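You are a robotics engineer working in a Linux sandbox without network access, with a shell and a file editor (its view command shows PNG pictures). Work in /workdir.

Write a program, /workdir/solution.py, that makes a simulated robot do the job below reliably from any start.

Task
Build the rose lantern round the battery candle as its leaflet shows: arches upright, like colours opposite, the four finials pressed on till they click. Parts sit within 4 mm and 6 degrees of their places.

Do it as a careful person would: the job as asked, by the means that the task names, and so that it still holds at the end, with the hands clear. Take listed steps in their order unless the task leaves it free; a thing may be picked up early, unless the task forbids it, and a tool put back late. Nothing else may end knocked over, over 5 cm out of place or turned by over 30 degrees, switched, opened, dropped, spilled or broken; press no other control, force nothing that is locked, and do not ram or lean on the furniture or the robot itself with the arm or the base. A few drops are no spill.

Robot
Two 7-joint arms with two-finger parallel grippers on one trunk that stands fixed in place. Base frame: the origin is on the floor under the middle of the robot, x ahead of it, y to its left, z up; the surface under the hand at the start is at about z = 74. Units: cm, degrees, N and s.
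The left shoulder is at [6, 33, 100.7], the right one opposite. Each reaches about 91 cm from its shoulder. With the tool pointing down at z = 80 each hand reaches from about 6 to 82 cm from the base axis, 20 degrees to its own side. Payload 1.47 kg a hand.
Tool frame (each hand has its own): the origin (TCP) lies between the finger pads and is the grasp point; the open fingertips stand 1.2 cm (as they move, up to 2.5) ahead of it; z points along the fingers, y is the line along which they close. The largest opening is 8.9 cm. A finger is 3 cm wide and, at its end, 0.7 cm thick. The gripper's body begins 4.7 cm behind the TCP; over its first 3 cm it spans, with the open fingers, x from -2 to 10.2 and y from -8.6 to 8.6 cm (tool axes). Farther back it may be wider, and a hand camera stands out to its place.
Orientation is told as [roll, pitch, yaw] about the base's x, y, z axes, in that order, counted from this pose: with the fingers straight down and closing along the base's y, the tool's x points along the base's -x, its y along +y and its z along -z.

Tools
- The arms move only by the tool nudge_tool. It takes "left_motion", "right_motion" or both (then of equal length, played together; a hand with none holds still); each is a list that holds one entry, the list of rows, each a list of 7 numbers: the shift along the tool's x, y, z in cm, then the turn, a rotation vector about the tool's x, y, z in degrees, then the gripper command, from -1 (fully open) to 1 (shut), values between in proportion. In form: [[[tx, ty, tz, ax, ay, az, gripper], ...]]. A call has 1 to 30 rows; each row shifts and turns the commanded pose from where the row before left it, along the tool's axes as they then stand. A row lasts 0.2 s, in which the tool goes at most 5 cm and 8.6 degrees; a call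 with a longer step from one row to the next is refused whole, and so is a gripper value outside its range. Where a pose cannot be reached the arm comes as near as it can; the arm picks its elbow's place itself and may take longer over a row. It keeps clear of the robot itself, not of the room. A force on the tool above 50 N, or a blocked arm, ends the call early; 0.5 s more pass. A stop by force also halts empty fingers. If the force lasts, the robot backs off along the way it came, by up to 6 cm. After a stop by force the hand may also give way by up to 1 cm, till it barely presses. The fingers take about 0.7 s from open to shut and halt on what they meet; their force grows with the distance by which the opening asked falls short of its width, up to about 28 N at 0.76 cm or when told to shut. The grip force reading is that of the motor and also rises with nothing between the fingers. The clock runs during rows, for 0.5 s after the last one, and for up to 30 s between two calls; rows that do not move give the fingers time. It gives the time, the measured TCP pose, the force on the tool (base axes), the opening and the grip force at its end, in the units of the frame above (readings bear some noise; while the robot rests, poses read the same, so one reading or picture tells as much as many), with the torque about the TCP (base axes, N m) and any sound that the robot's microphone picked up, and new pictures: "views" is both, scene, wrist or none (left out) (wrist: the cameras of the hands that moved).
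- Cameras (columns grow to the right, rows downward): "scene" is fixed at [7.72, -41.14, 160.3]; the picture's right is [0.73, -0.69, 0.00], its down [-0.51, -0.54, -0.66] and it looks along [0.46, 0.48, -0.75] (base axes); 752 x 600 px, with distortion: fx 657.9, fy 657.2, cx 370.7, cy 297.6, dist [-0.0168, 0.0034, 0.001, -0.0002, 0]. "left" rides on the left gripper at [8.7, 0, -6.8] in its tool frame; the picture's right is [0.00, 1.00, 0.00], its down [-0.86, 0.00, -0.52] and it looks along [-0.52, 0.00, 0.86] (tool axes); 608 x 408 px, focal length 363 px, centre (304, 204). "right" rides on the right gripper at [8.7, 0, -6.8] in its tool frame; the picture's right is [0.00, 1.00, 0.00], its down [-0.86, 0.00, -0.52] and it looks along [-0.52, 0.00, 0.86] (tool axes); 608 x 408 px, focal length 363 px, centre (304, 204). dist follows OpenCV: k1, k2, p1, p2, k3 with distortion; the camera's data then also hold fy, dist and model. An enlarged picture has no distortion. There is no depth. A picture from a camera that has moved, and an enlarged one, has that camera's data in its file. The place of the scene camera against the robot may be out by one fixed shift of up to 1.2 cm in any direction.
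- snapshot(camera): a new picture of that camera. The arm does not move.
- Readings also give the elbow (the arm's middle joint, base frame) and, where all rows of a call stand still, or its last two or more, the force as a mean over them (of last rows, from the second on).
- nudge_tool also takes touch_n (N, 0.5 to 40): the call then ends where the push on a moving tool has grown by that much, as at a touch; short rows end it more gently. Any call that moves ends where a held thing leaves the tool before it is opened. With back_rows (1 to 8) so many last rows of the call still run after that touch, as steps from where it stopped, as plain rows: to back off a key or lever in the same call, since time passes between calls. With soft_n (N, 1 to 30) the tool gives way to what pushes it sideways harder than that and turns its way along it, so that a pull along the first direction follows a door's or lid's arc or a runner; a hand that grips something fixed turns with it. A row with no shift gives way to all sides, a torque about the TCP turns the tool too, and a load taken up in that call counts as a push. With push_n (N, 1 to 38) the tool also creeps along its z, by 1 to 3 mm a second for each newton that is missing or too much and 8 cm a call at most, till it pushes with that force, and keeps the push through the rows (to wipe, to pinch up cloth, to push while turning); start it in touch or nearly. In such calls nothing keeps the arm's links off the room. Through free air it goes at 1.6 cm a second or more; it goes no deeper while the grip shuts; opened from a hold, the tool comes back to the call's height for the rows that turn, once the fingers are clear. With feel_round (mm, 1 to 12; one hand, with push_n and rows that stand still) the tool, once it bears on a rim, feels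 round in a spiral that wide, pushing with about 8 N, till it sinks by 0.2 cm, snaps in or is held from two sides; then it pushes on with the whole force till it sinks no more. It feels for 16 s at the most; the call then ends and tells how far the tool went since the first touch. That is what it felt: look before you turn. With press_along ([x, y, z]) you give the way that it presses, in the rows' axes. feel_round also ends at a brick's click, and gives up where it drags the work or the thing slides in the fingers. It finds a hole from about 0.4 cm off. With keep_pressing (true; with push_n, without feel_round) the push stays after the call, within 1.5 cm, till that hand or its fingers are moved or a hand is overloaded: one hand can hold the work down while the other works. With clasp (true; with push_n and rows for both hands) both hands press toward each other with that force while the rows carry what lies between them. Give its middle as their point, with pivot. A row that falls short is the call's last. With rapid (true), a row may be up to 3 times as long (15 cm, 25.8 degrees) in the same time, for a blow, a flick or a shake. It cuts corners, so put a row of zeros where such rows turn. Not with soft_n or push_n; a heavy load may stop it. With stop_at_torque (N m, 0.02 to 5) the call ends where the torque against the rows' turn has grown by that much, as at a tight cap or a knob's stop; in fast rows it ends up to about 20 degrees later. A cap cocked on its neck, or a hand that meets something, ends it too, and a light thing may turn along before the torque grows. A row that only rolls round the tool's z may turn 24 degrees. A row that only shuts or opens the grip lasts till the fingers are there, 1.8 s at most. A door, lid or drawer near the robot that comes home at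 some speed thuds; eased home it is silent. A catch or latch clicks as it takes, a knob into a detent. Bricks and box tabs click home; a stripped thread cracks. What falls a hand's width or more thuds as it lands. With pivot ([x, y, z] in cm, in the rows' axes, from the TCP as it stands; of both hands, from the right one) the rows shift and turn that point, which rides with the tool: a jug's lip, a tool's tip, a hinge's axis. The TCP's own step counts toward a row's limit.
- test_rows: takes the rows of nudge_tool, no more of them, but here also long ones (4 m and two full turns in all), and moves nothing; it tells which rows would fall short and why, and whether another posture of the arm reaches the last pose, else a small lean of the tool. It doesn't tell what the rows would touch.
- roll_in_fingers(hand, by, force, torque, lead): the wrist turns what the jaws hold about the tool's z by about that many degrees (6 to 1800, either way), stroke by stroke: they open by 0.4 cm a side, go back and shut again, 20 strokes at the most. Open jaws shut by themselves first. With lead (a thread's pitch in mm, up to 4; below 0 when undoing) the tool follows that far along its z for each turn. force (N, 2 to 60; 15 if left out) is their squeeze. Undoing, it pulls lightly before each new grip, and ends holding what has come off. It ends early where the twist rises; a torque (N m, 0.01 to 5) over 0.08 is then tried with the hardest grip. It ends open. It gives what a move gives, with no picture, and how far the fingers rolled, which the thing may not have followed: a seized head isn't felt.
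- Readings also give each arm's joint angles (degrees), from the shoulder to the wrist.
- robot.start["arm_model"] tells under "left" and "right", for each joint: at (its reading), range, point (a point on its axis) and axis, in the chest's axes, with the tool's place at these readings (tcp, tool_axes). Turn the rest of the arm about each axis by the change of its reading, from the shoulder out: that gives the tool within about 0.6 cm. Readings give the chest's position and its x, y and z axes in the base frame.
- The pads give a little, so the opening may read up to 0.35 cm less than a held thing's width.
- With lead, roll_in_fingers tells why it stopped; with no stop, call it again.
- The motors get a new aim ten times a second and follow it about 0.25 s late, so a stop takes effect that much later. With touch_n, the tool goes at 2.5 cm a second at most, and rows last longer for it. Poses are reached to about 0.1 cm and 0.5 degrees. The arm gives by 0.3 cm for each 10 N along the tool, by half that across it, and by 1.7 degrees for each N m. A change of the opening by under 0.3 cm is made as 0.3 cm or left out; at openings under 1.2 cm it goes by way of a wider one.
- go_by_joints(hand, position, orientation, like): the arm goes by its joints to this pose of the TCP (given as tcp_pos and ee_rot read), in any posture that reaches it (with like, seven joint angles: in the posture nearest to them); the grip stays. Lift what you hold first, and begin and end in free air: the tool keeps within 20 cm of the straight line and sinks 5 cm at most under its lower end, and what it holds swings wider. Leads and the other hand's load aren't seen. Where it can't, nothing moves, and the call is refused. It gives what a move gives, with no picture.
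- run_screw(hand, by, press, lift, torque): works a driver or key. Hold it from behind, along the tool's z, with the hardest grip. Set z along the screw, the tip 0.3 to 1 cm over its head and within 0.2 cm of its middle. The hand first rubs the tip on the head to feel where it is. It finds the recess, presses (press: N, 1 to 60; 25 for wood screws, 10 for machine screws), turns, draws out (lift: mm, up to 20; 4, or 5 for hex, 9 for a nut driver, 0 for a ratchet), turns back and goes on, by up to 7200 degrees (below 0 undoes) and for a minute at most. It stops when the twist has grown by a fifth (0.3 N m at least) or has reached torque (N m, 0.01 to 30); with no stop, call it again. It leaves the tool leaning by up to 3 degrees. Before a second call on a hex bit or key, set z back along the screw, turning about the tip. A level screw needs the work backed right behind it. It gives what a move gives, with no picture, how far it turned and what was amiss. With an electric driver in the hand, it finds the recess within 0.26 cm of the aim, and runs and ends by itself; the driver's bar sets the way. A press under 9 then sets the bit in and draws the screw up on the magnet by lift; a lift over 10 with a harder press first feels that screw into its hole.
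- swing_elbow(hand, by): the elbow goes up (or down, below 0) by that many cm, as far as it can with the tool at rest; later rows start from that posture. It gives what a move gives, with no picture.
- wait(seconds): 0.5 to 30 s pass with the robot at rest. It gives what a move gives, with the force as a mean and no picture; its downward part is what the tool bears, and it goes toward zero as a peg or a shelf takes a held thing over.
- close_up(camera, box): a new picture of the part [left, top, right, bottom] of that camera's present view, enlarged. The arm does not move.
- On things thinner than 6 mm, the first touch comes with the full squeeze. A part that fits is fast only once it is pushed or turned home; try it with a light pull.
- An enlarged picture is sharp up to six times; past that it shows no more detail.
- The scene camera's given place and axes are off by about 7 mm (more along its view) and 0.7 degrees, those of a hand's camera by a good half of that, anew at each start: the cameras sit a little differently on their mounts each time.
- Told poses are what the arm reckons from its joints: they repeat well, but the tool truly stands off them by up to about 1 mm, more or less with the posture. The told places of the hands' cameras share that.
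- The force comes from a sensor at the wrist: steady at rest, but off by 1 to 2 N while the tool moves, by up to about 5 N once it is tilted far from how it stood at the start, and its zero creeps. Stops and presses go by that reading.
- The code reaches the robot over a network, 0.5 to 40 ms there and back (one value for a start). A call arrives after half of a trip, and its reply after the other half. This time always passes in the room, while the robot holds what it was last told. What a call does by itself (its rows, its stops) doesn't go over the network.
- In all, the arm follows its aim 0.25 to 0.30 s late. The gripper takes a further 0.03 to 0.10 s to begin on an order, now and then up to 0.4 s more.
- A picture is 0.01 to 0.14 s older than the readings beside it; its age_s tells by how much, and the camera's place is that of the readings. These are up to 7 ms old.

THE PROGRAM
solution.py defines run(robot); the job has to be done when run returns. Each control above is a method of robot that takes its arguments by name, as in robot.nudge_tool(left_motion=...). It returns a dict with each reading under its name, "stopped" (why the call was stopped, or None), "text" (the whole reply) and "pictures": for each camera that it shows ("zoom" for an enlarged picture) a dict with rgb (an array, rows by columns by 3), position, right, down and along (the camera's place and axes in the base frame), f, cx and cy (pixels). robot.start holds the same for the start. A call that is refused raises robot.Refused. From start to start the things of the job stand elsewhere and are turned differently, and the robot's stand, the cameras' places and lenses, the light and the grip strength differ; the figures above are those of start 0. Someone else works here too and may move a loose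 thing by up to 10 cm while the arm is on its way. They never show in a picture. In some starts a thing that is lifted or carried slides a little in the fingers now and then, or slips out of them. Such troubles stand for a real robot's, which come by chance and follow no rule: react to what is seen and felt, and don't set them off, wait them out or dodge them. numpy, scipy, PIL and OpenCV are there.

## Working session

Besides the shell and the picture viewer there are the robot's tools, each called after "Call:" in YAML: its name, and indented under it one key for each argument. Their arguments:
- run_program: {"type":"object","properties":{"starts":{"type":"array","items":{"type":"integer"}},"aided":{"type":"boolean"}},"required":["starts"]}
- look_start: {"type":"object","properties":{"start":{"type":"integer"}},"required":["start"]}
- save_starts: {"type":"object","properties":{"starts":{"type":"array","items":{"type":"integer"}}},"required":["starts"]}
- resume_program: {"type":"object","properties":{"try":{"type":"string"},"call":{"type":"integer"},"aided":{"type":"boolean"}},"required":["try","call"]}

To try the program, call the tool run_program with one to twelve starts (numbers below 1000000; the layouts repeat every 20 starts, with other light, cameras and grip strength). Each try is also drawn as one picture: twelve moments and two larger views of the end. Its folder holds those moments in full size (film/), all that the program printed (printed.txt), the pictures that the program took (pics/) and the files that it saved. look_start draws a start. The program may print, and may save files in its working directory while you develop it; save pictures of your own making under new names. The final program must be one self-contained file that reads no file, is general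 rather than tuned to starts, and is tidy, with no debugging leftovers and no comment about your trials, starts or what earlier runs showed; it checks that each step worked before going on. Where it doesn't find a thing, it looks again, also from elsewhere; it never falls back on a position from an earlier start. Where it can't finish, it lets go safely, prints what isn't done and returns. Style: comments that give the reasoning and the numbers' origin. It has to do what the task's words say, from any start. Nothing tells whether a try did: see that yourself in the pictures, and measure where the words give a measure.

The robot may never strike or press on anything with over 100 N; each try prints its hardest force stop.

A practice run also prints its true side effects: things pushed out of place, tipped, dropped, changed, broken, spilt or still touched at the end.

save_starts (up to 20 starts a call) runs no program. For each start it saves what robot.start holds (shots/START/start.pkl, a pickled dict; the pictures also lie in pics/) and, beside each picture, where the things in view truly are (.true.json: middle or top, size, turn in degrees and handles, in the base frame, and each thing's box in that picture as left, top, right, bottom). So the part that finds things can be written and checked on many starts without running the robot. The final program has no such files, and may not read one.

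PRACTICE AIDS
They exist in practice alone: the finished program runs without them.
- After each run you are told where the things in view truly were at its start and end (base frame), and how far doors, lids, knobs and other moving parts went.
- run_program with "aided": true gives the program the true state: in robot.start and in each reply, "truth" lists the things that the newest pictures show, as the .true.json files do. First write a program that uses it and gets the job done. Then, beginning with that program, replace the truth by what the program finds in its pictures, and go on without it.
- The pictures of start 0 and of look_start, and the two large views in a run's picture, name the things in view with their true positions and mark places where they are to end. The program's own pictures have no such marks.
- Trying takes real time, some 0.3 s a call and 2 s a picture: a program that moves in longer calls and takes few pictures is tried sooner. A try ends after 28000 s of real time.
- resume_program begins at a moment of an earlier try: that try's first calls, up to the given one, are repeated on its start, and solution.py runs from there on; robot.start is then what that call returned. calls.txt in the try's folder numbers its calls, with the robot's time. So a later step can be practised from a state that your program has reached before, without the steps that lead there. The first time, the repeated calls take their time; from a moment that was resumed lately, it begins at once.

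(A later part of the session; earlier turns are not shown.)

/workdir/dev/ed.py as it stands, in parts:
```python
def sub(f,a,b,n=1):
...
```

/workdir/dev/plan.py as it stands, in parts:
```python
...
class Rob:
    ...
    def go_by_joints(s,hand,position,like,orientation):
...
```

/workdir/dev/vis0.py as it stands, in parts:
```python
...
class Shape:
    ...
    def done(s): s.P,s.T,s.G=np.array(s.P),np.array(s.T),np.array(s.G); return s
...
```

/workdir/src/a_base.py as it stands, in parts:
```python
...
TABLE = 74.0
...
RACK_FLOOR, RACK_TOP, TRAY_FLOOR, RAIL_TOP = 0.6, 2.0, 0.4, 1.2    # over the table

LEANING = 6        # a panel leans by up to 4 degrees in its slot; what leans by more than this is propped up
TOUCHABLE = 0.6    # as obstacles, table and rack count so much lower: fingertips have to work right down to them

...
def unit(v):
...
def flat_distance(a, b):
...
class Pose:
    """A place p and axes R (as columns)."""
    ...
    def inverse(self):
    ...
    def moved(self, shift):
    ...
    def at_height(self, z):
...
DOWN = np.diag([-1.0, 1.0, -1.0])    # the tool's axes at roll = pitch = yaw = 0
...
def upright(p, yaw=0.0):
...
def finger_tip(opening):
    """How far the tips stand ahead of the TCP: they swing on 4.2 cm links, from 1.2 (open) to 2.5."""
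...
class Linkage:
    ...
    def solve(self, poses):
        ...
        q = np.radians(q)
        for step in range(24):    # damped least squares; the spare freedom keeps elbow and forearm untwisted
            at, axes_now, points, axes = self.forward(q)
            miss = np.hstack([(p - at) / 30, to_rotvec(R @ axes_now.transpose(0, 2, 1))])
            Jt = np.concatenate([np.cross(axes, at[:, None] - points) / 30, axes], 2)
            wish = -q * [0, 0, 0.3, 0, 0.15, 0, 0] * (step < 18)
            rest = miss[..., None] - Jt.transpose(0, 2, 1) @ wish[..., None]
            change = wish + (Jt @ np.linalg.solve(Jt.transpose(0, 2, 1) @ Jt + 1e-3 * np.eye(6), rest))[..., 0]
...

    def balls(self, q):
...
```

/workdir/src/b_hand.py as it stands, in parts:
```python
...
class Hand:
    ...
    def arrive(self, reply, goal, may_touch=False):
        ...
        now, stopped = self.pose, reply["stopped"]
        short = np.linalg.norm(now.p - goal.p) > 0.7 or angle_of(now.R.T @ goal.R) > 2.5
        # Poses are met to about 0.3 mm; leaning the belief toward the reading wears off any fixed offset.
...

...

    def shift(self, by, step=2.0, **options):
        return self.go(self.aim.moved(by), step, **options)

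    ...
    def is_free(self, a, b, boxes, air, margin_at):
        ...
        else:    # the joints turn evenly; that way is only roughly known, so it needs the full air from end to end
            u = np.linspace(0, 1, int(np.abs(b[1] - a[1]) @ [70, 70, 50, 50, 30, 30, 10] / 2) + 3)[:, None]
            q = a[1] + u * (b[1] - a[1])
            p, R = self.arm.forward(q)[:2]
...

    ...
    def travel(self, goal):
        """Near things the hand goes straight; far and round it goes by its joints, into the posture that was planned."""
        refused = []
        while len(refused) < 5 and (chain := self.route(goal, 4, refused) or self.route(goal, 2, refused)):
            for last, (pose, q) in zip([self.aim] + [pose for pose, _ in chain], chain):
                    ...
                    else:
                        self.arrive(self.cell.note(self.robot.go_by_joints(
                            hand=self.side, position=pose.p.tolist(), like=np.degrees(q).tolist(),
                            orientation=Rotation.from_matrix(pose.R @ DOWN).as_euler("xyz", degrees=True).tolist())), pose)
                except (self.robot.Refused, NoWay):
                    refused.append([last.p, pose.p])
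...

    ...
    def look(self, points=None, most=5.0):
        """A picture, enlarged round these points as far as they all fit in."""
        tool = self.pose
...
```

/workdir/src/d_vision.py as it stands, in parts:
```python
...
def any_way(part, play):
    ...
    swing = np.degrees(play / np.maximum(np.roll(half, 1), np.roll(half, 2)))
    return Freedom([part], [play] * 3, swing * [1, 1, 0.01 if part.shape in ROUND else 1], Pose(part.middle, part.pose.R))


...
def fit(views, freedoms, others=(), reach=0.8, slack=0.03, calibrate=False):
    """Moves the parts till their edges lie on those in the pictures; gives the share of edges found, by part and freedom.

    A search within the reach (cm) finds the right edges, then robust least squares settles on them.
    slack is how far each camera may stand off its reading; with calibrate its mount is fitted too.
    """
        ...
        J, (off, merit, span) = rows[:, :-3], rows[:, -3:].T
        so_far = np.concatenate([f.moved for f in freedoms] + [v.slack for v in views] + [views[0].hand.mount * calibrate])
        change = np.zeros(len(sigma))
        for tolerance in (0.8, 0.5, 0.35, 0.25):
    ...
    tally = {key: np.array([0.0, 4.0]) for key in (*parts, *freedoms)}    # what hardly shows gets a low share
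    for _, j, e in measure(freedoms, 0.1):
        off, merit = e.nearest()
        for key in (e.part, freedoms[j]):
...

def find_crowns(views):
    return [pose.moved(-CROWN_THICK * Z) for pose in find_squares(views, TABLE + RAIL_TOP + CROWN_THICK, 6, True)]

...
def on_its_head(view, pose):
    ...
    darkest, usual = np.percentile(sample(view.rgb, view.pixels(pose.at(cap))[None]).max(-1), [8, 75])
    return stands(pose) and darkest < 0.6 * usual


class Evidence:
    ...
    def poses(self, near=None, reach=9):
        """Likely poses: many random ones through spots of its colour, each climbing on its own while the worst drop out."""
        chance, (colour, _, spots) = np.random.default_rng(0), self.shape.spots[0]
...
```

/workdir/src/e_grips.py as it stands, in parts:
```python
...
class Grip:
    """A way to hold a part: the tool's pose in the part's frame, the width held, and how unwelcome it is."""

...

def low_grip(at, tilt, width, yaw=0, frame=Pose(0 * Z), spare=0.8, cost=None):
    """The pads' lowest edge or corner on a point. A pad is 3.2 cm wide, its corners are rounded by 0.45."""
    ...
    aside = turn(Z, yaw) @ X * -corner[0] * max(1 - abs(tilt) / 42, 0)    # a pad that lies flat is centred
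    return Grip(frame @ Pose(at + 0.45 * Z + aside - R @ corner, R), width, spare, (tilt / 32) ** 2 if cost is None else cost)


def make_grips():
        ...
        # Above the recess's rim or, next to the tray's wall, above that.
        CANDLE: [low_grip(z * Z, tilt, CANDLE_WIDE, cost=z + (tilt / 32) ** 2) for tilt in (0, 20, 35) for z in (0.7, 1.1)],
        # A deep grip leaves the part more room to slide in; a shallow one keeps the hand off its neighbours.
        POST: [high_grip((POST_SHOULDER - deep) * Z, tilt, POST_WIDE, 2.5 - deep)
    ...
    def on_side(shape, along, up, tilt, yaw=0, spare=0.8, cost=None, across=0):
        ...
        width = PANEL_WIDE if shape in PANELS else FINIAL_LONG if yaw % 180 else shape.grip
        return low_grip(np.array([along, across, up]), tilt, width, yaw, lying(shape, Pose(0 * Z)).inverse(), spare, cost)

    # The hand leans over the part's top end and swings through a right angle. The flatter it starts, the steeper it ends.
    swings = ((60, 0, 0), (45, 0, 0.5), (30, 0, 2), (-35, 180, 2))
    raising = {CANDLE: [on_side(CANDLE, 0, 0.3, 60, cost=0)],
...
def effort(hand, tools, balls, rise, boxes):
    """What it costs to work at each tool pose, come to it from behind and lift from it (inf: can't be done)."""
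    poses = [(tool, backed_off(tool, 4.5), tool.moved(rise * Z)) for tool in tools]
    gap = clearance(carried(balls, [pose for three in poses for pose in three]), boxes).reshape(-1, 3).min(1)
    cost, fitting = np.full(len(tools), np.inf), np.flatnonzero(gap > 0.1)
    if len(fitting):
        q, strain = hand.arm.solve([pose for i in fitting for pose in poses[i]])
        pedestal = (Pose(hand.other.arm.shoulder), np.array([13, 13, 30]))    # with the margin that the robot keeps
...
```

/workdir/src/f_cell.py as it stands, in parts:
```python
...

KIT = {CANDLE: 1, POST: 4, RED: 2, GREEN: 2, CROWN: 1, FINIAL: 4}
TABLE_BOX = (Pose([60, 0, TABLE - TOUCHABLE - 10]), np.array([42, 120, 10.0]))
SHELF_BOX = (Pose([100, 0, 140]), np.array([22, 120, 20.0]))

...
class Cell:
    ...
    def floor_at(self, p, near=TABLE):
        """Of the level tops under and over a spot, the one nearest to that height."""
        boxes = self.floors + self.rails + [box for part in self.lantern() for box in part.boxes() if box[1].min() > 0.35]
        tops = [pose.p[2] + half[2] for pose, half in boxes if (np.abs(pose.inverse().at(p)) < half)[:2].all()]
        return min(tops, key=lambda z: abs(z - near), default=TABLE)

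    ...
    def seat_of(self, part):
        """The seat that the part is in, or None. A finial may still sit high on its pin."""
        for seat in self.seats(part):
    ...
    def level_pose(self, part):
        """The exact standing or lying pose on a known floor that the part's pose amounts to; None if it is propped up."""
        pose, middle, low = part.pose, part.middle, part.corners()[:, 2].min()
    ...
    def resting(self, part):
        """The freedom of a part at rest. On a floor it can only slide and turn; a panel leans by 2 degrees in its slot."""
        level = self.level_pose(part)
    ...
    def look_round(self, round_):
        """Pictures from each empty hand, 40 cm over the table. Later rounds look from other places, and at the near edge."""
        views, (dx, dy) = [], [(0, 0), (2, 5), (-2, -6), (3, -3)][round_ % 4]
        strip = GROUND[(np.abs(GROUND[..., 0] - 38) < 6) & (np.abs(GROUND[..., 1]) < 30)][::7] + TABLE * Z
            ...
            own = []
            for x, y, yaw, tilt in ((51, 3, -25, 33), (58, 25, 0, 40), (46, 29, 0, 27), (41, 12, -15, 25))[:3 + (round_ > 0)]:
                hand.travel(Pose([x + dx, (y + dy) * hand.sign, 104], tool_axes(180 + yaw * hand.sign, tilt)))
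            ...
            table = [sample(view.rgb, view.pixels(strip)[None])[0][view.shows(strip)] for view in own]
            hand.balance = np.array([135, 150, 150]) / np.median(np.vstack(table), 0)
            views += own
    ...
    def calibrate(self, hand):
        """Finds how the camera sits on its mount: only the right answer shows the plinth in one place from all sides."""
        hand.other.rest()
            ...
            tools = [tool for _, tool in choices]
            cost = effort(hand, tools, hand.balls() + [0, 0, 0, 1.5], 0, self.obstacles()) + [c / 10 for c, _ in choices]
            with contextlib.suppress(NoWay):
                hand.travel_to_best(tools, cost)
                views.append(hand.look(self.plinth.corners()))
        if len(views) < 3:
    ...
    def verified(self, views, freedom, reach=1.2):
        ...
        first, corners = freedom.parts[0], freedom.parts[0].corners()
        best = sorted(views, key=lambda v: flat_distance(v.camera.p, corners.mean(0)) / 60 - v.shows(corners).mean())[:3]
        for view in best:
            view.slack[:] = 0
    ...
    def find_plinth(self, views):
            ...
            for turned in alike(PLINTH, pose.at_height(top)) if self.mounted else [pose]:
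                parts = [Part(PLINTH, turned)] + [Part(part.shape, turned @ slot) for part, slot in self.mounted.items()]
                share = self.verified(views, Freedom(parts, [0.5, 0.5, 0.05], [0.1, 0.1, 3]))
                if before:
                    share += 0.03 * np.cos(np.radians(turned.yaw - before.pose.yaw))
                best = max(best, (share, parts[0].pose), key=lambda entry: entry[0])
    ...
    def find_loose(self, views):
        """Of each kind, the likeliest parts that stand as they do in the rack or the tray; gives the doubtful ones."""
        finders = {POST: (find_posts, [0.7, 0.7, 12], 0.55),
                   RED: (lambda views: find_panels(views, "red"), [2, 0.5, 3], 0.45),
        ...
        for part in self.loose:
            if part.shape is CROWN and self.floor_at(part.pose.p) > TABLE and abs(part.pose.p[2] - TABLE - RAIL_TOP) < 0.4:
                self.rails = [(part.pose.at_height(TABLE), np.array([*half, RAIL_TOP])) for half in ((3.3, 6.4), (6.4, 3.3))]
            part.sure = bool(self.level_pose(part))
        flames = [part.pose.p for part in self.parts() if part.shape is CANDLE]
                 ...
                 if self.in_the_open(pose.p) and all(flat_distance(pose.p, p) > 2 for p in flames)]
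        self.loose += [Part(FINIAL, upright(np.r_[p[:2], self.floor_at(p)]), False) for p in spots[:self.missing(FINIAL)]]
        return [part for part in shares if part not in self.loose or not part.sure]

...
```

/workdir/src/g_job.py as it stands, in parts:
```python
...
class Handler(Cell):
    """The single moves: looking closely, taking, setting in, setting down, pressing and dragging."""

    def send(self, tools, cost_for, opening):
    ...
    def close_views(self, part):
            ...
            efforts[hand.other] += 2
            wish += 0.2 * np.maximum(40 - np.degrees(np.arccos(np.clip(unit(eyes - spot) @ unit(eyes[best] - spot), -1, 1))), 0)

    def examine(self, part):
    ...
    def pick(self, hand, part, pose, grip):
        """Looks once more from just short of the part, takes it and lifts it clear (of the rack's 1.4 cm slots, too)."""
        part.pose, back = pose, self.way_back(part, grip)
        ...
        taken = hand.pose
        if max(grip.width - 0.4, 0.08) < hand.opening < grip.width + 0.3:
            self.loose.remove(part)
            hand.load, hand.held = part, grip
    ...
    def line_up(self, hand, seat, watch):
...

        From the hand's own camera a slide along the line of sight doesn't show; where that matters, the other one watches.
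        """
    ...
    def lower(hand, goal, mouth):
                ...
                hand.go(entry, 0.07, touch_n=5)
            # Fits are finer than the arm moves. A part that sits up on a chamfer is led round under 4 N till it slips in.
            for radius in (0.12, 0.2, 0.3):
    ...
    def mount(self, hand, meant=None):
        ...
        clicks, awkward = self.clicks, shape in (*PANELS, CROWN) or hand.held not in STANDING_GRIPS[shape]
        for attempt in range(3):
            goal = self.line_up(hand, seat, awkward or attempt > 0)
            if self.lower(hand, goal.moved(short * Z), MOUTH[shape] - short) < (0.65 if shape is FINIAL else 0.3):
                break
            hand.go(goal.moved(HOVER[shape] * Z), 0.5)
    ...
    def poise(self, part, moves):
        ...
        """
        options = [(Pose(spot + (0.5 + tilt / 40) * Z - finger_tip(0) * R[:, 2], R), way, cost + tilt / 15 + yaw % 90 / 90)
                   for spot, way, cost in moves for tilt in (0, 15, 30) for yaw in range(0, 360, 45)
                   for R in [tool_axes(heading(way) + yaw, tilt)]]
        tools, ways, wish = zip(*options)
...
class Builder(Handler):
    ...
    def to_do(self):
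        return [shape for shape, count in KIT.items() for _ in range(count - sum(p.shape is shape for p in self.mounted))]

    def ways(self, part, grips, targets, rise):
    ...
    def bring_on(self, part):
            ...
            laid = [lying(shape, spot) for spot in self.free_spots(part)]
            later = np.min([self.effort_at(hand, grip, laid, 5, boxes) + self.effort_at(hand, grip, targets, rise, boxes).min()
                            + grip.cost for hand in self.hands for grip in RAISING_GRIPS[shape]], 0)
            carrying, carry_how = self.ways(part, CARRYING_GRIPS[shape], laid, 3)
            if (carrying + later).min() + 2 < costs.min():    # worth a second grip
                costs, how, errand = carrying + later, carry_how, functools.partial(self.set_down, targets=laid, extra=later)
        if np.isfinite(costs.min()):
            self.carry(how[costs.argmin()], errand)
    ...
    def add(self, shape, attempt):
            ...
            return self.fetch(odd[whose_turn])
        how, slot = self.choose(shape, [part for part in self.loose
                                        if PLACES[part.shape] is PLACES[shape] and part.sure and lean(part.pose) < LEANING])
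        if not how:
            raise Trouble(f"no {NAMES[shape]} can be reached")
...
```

```bash
cd /workdir && cp -r src src_v36 && python - <<'E'
import sys; sys.path.insert(0,'dev')
from ed import *
a,b,c,d,e,f,g='a_base.py b_hand.py c_shapes.py d_vision.py e_grips.py f_cell.py g_job.py'.split()

# ---- base
sub(a,'''        for step in range(24):    # damped least squares; the spare freedom keeps elbow and forearm untwisted
''','''        # Damped least squares, 30 cm weighing as much as a radian. The spare freedom keeps elbow and forearm untwisted.
        for step in range(24):
''')
sub(a,'''            wish = -q * [0, 0, 0.3, 0, 0.15, 0, 0] * (step < 18)
''','''            wish = -q * [0, 0, 0.3, 0, 0.15, 0, 0] * (step < 18)    # the last steps only close in on the pose
''')

# ---- hand
sub(b,'''"""Near things the hand goes straight; far and round it goes by its joints, into the posture that was planned."""''',
      '''"""Near things the hand goes straight; far and round it goes by its joints, into the planned posture."""''')
sub(b,'''                        self.arrive(self.cell.note(self.robot.go_by_joints(
                            hand=self.side, position=pose.p.tolist(), like=np.degrees(q).tolist(),
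                            orientation=Rotation.from_matrix(pose.R @ DOWN).as_euler("xyz", degrees=True).tolist())), pose)
''','''                        self.swing(pose, q)
''')
sub(b,'''    def shift(self, by''','''    def swing(self, goal, q):
        angles = Rotation.from_matrix(goal.R @ DOWN).as_euler("xyz", degrees=True)
        reply = self.robot.go_by_joints(hand=self.side, position=goal.p.tolist(), orientation=angles.tolist(),
                                        like=np.degrees(q).tolist())
        self.arrive(self.cell.note(reply), goal)

    def shift(self, by''')
sub(b,'''        refused = []
        while len(refused) < 5 and''','''        refused = []    # legs that the robot turned down; a way with 4 cm of air is preferred to one with 2
        while len(refused) < 5 and''')
sub(b,'''        short = np.linalg.norm(now.p - goal.p) > 0.7 or''','''        # Several times the stated 0.1 cm and 0.5 degrees.
        short = np.linalg.norm(now.p - goal.p) > 0.7 or''')
sub(b,'''            u = np.linspace(0, 1, int(np.abs(b[1] - a[1]) @ [70, 70, 50, 50, 30, 30, 10] / 2) + 3)[:, None]
''','''            travel = np.abs(b[1] - a[1]) @ [70, 70, 50, 50, 30, 30, 10]    # each joint's lever on the hand
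            u = np.linspace(0, 1, int(travel / 2) + 3)[:, None]
''')
sub(b,'''        """A picture, enlarged round these points as far as they all fit in."""''','''        """A picture, enlarged round these points as far as they all fit in (it stays sharp up to six times)."""''')

# ---- vision
sub(d,'''    return Freedom([part], [play] * 3, swing * [1, 1, 0.01 if part.shape in ROUND else 1], Pose(part.middle, part.pose.R))
''','''    swing[2] *= 0.01 if part.shape in ROUND else 1
    return Freedom([part], [play] * 3, swing, Pose(part.middle, part.pose.R))
''')
sub(d,'''    """Moves the parts till their edges lie on those in the pictures; gives the share of edges found, by part and freedom.

    A search within the reach (cm) finds the right edges, then robust least squares settles on them.
''','''    """Moves the parts till their edges lie on the pictures'; gives the share of edges found, by part and by freedom.

    In the right pose a part shows 0.7 to 0.95 of its edges, while chance alone gives up to about 0.45: the callers'
    bounds lie between. A search within the reach (cm) finds the right edges, then robust least squares settles on them.
''')
sub(d,'''        so_far = np.concatenate([f.moved for f in freedoms] + [v.slack for v in views] + [views[0].hand.mount * calibrate])
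''','''        so_far = np.concatenate([*(f.moved for f in freedoms), *(v.slack for v in views),
                                 views[0].hand.mount * calibrate])
''')
sub(d,'''"""Likely poses: many random ones through spots of its colour, each climbing on its own while the worst drop out."""''',
      '''"""Likely poses: many random ones through spots of its colour, each climbing while the worst drop out."""''')
sub(d,'''    for _, j, e in measure(freedoms, 0.1):
''','''    for _, j, e in measure(freedoms, 0.1):    # found: within 0.35 mm, plus the pixels' own grain
''')
sub(d,'''def find_crowns(views):
''','''# Each finder asks for the part's colour within its measured outline, and for the lack of it just outside.

def find_crowns(views):
''')
sub(d,'''    return stands(pose) and darkest < 0.6 * usual
''','''    return stands(pose) and darkest < 0.6 * usual    # the bore has a quarter of the brass's brightness, a cap's shade 0.9
'''.replace("    # the bore has a quarter of the brass's brightness, a cap's shade 0.9","    # the bore is about 0.2 as bright as the brass, a cap's shade 0.9"))

# ---- grips
sub(e,'''def low_grip(at, tilt, width, yaw=0, frame=Pose(0 * Z), spare=0.8, cost=None):''','''def low_grip(at, tilt, width, yaw=0, frame=Pose(0 * Z), spare=0.8, cost=None):''')
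sub(e,'''    return Grip(frame @ Pose(at + 0.45 * Z + aside - R @ corner, R), width, spare, (tilt / 32) ** 2 if cost is None else cost)
''','''    cost = (tilt / 32) ** 2 if cost is None else cost
    return Grip(frame @ Pose(at + 0.45 * Z + aside - R @ corner, R), width, spare, cost)
''')
sub(e,'''cost=z + (tilt / 32) ** 2) for tilt in (0, 20, 35) for z in (0.7, 1.1)],''','''cost=z + (tilt / 32) ** 2)
                 for tilt in (0, 20, 35) for z in (0.7, 1.1)],''')
sub(e,'''        return low_grip(np.array([along, across, up]), tilt, width, yaw, lying(shape, Pose(0 * Z)).inverse(), spare, cost)
''','''        ground = lying(shape, Pose(0 * Z)).inverse()
        return low_grip(np.array([along, across, up]), tilt, width, yaw, ground, spare, cost)
''')
sub(e,'''    # The hand leans over the part's top end and swings through a right angle. The flatter it starts, the steeper it ends.
''','''    # The hand leans over the part's top end and swings by a right angle: the flatter it starts, the steeper it ends.
''')
sub(e,'''    """What it costs to work at each tool pose, come to it from behind and lift from it (inf: can't be done)."""
''','''    """What it costs to work at each tool pose, come to it from behind and lift from it (inf: can't be done).

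    Costs only rank the choices. They are scaled so that 1 is a mild drawback, such as 5 mm of air or 32 degrees of
    tilt, and 5 a last resort.
    """
''')
sub(e,'''    """A way to hold a part: the tool's pose in the part's frame, the width held, and how unwelcome it is."""''',
      '''    """A way to hold a part: the tool's pose in its frame, the width held, the air at each finger, and the cost."""''')

# ---- cell
sub(f,'''        boxes = self.floors + self.rails + [box for part in self.lantern() for box in part.boxes() if box[1].min() > 0.35]
        tops = [pose.p[2] + half[2] for pose, half in boxes if (np.abs(pose.inverse().at(p)) < half)[:2].all()]
''','''        broad = [box for part in self.lantern() for box in part.boxes() if box[1].min() > 0.35]    # no pins or panels
        tops = [pose.p[2] + half[2] for pose, half in self.floors + self.rails + broad
                if (np.abs(pose.inverse().at(p)) < half)[:2].all()]
''')
sub(f,'''"""The exact standing or lying pose on a known floor that the part's pose amounts to; None if it is propped up."""''',
      '''"""The exact standing or lying pose on a known floor that the part has; None if it is propped up."""''')
sub(f,'''"""The freedom of a part at rest. On a floor it can only slide and turn; a panel leans by 2 degrees in its slot."""''',
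      '''"""The freedom of a part at rest. On a floor it can only slide and turn; a panel may lean in its slot."""''')
sub(f,'''"""Pictures from each empty hand, 40 cm over the table. Later rounds look from other places, and at the near edge."""
''','''"""Pictures from each empty hand, 40 cm over the table. Later rounds look from elsewhere, and nearer too."""
        posts = [(51, 3, -25, 33), (58, 25, 0, 40), (46, 29, 0, 27)] + [(41, 12, -15, 25)] * (round_ > 0)
'''.replace('posts =','stations ='))
sub(f,'''in ((51, 3, -25, 33), (58, 25, 0, 40), (46, 29, 0, 27), (41, 12, -15, 25))[:3 + (round_ > 0)]:''','''in stations:    # together they overlap all of the table that the arms reach''')
sub(f,'''"""Finds how the camera sits on its mount: only the right answer shows the plinth in one place from all sides."""''',
      '''"""Finds how the camera sits on its mount: only then does the plinth show in one place from all sides."""''')
sub(f,'''            cost = effort(hand, tools, hand.balls() + [0, 0, 0, 1.5], 0, self.obstacles()) + [c / 10 for c, _ in choices]
            with contextlib.suppress(NoWay):
                hand.travel_to_best(tools, cost)
''','''            cost = effort(hand, tools, hand.balls() + [0, 0, 0, 1.5], 0, self.obstacles())
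            with contextlib.suppress(NoWay):
                hand.travel_to_best(tools, cost + [off / 10 for off, _ in choices])
''')
sub(f,'''        best = sorted(views, key=lambda v: flat_distance(v.camera.p, corners.mean(0)) / 60 - v.shows(corners).mean())[:3]
''','''        middle = corners.mean(0)
        best = sorted(views, key=lambda view: flat_distance(view.camera.p, middle) / 60 - view.shows(corners).mean())[:3]
'''.replace('lambda view: flat_distance(view.camera.p, middle) / 60 - view.shows','lambda v: flat_distance(v.camera.p, middle) / 60 - v.shows'))
sub(f,'''                parts = [Part(PLINTH, turned)] + [Part(part.shape, turned @ slot) for part, slot in self.mounted.items()]
''','''                parts = [Part(PLINTH, turned), *(Part(p.shape, turned @ slot) for p, slot in self.mounted.items())]
''')
sub(f,'''                if before:
                    share +=''','''                if before:    # while it looks alike all round, it keeps its turn
                    share +=''')
sub(f,'''            if part.shape is CROWN and self.floor_at(part.pose.p) > TABLE and abs(part.pose.p[2] - TABLE - RAIL_TOP) < 0.4:
                self.rails = [(part.pose.at_height(TABLE), np.array([*half, RAIL_TOP])) for half in ((3.3, 6.4), (6.4, 3.3))]
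''','''            on_rails = self.floor_at(part.pose.p) > TABLE and abs(part.pose.p[2] - TABLE - RAIL_TOP) < 0.4
            if part.shape is CROWN and on_rails:
                self.rails = [(part.pose.at_height(TABLE), np.array([*half, RAIL_TOP]))
                              for half in ((3.3, 6.4), (6.4, 3.3))]
''')
sub(f,'''        self.loose += [Part(FINIAL, upright(np.r_[p[:2], self.floor_at(p)]), False) for p in spots[:self.missing(FINIAL)]]
''','''        for p in spots[:self.missing(FINIAL)]:
            self.loose.append(Part(FINIAL, upright(np.r_[p[:2], self.floor_at(p)]), False))
''')
sub(f,'''        finders = {POST:''','''        # Each with how far the finder's pose may be turned off the part's, and the least share of edges.
        finders = {POST:''')
sub(f,'''            hand.balance = np.array([135, 150, 150]) / np.median(np.vstack(table), 0)''','''            hand.balance = TABLE_COLOUR / np.median(np.vstack(table), 0)''')
sub(a,'''
LEANING = 6 ''','''TABLE_COLOUR = np.array([135, 150, 150])    # all other colours were measured with the table brought to this

LEANING = 6 ''')
sub(f,'''        """The seat that the part is in, or None. A finial may still sit high on its pin."""''',
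      '''        """The seat that the part is in (the fits allow no place nearby), or None. A finial may still sit high."""''')

# ---- job
sub(g,'''            wish += 0.2 * np.maximum(40 - np.degrees(np.arccos(np.clip(unit(eyes - spot) @ unit(eyes[best] - spot), -1, 1))), 0)
''','''            apart = np.degrees(np.arccos(np.clip(unit(eyes - spot) @ unit(eyes[best] - spot), -1, 1)))
            wish += 0.2 * np.maximum(40 - apart, 0)    # views 40 degrees apart fix the depth well
''')
sub(g,'''"""Looks once more from just short of the part, takes it and lifts it clear (of the rack's 1.4 cm slots, too)."""''',
      '''"""Looks once more from just short of the part, takes it and lifts it clear (the rack's slots are 1.4 deep)."""''')
sub(g,'''From the hand's own camera a slide along the line of sight doesn't show; where that matters, the other one watches.''',
      '''A slide along its own camera's line of sight doesn't show; where that matters, the other hand watches.''')
sub(g,'''# Fits are finer than the arm moves. A part that sits up on a chamfer is led round under 4 N till it slips in.''',
      '''# Fits are finer than the arm moves. A part that sits on a chamfer is led round under 4 N till it slips in.''')
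sub(g,'''        options = [(Pose(spot + (0.5 + tilt / 40) * Z - finger_tip(0) * R[:, 2], R), way, cost + tilt / 15 + yaw % 90 / 90)
''','''        options = [(Pose(spot + (0.5 + tilt / 40) * Z - finger_tip(0) * R[:, 2], R), way,
                    cost + tilt / 15 + yaw % 90 / 90)
''')
sub(g,'''        return [shape for shape, count in KIT.items() for _ in range(count - sum(p.shape is shape for p in self.mounted))]
''','''        done = [part.shape for part in self.mounted]
        return [shape for shape, count in KIT.items() for _ in range(count - done.count(shape))]
''')
sub(g,'''            later = np.min([self.effort_at(hand, grip, laid, 5, boxes) + self.effort_at(hand, grip, targets, rise, boxes).min()
                            + grip.cost for hand in self.hands for grip in RAISING_GRIPS[shape]], 0)
''','''            later = np.min([self.effort_at(hand, grip, laid, 5, boxes) + grip.cost
                            + self.effort_at(hand, grip, targets, rise, boxes).min()
                            for hand in self.hands for grip in RAISING_GRIPS[shape]], 0)
''')
sub(g,'''                costs, how, errand = carrying + later, carry_how, functools.partial(self.set_down, targets=laid, extra=later)
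''','''                costs, how = carrying + later, carry_how
                errand = functools.partial(self.set_down, targets=laid, extra=later)
''')
sub(g,'''        how, slot = self.choose(shape, [part for part in self.loose
                                        if PLACES[part.shape] is PLACES[shape] and part.sure and lean(part.pose) < LEANING])
''','''        ready = [part for part in self.loose if part.sure and lean(part.pose) < LEANING]
        how, slot = self.choose(shape, [part for part in ready if PLACES[part.shape] is PLACES[shape]])
''')
sub(g,'''        for attempt in range(3):
            goal = self.line_up(hand, seat, awkward or attempt > 0)
            if self.lower(hand, goal.moved(short * Z), MOUTH[shape] - short) < (0.65 if shape is FINIAL else 0.3):
''','''        # In, a part stands well below its opening's mouth. A finial has the press to come, and may have slid a little.
        enough = 0.65 if shape is FINIAL else 0.3
        for attempt in range(3):
            goal = self.line_up(hand, seat, awkward or attempt > 0)
            if self.lower(hand, goal.moved(short * Z), MOUTH[shape] - short) < enough:
''')
sub(g,'''        if max(grip.width - 0.4, 0.08) < hand.opening < grip.width + 0.3:
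''','''        if max(grip.width - 0.4, 0.08) < hand.opening < grip.width + 0.3:    # the pads give by up to 0.35
''')
sub(g,'''    """The single moves: looking closely, taking, setting in, setting down, pressing and dragging."""
''','''    """The single moves: looking closely, taking, setting in, setting down, pressing and pushing.

    Touches are set just over the force reading's 1 to 2 N of error, and the rows are short where one is expected.
    """
''')
sub(f,'''KIT = {CANDLE: 1, POST: 4, RED: 2, GREEN: 2, CROWN: 1, FINIAL: 4}
''','''KIT = {CANDLE: 1, POST: 4, RED: 2, GREEN: 2, CROWN: 1, FINIAL: 4}    # in the leaflet's order
''')
sub(f,'''SHELF_BOX = (Pose([100, 0, 140]), np.array([22, 120, 20.0]))''','''SHELF_BOX = (Pose([100, 0, 140]), np.array([22, 120, 20.0]))    # over the table's back''')
E
awk 'length>120{print FILENAME":"FNR":"$0}' src/[a-g]_*.py | cut -c5-; python dev/mk.py final && python -m pyflakes solution.py 2>&1 | head; wc solution.py; grep -n trace solution.py; python dev/mk.py
```

```text
python3.13: No module named pyflakes
  2135  15009 117073 solution.py
```

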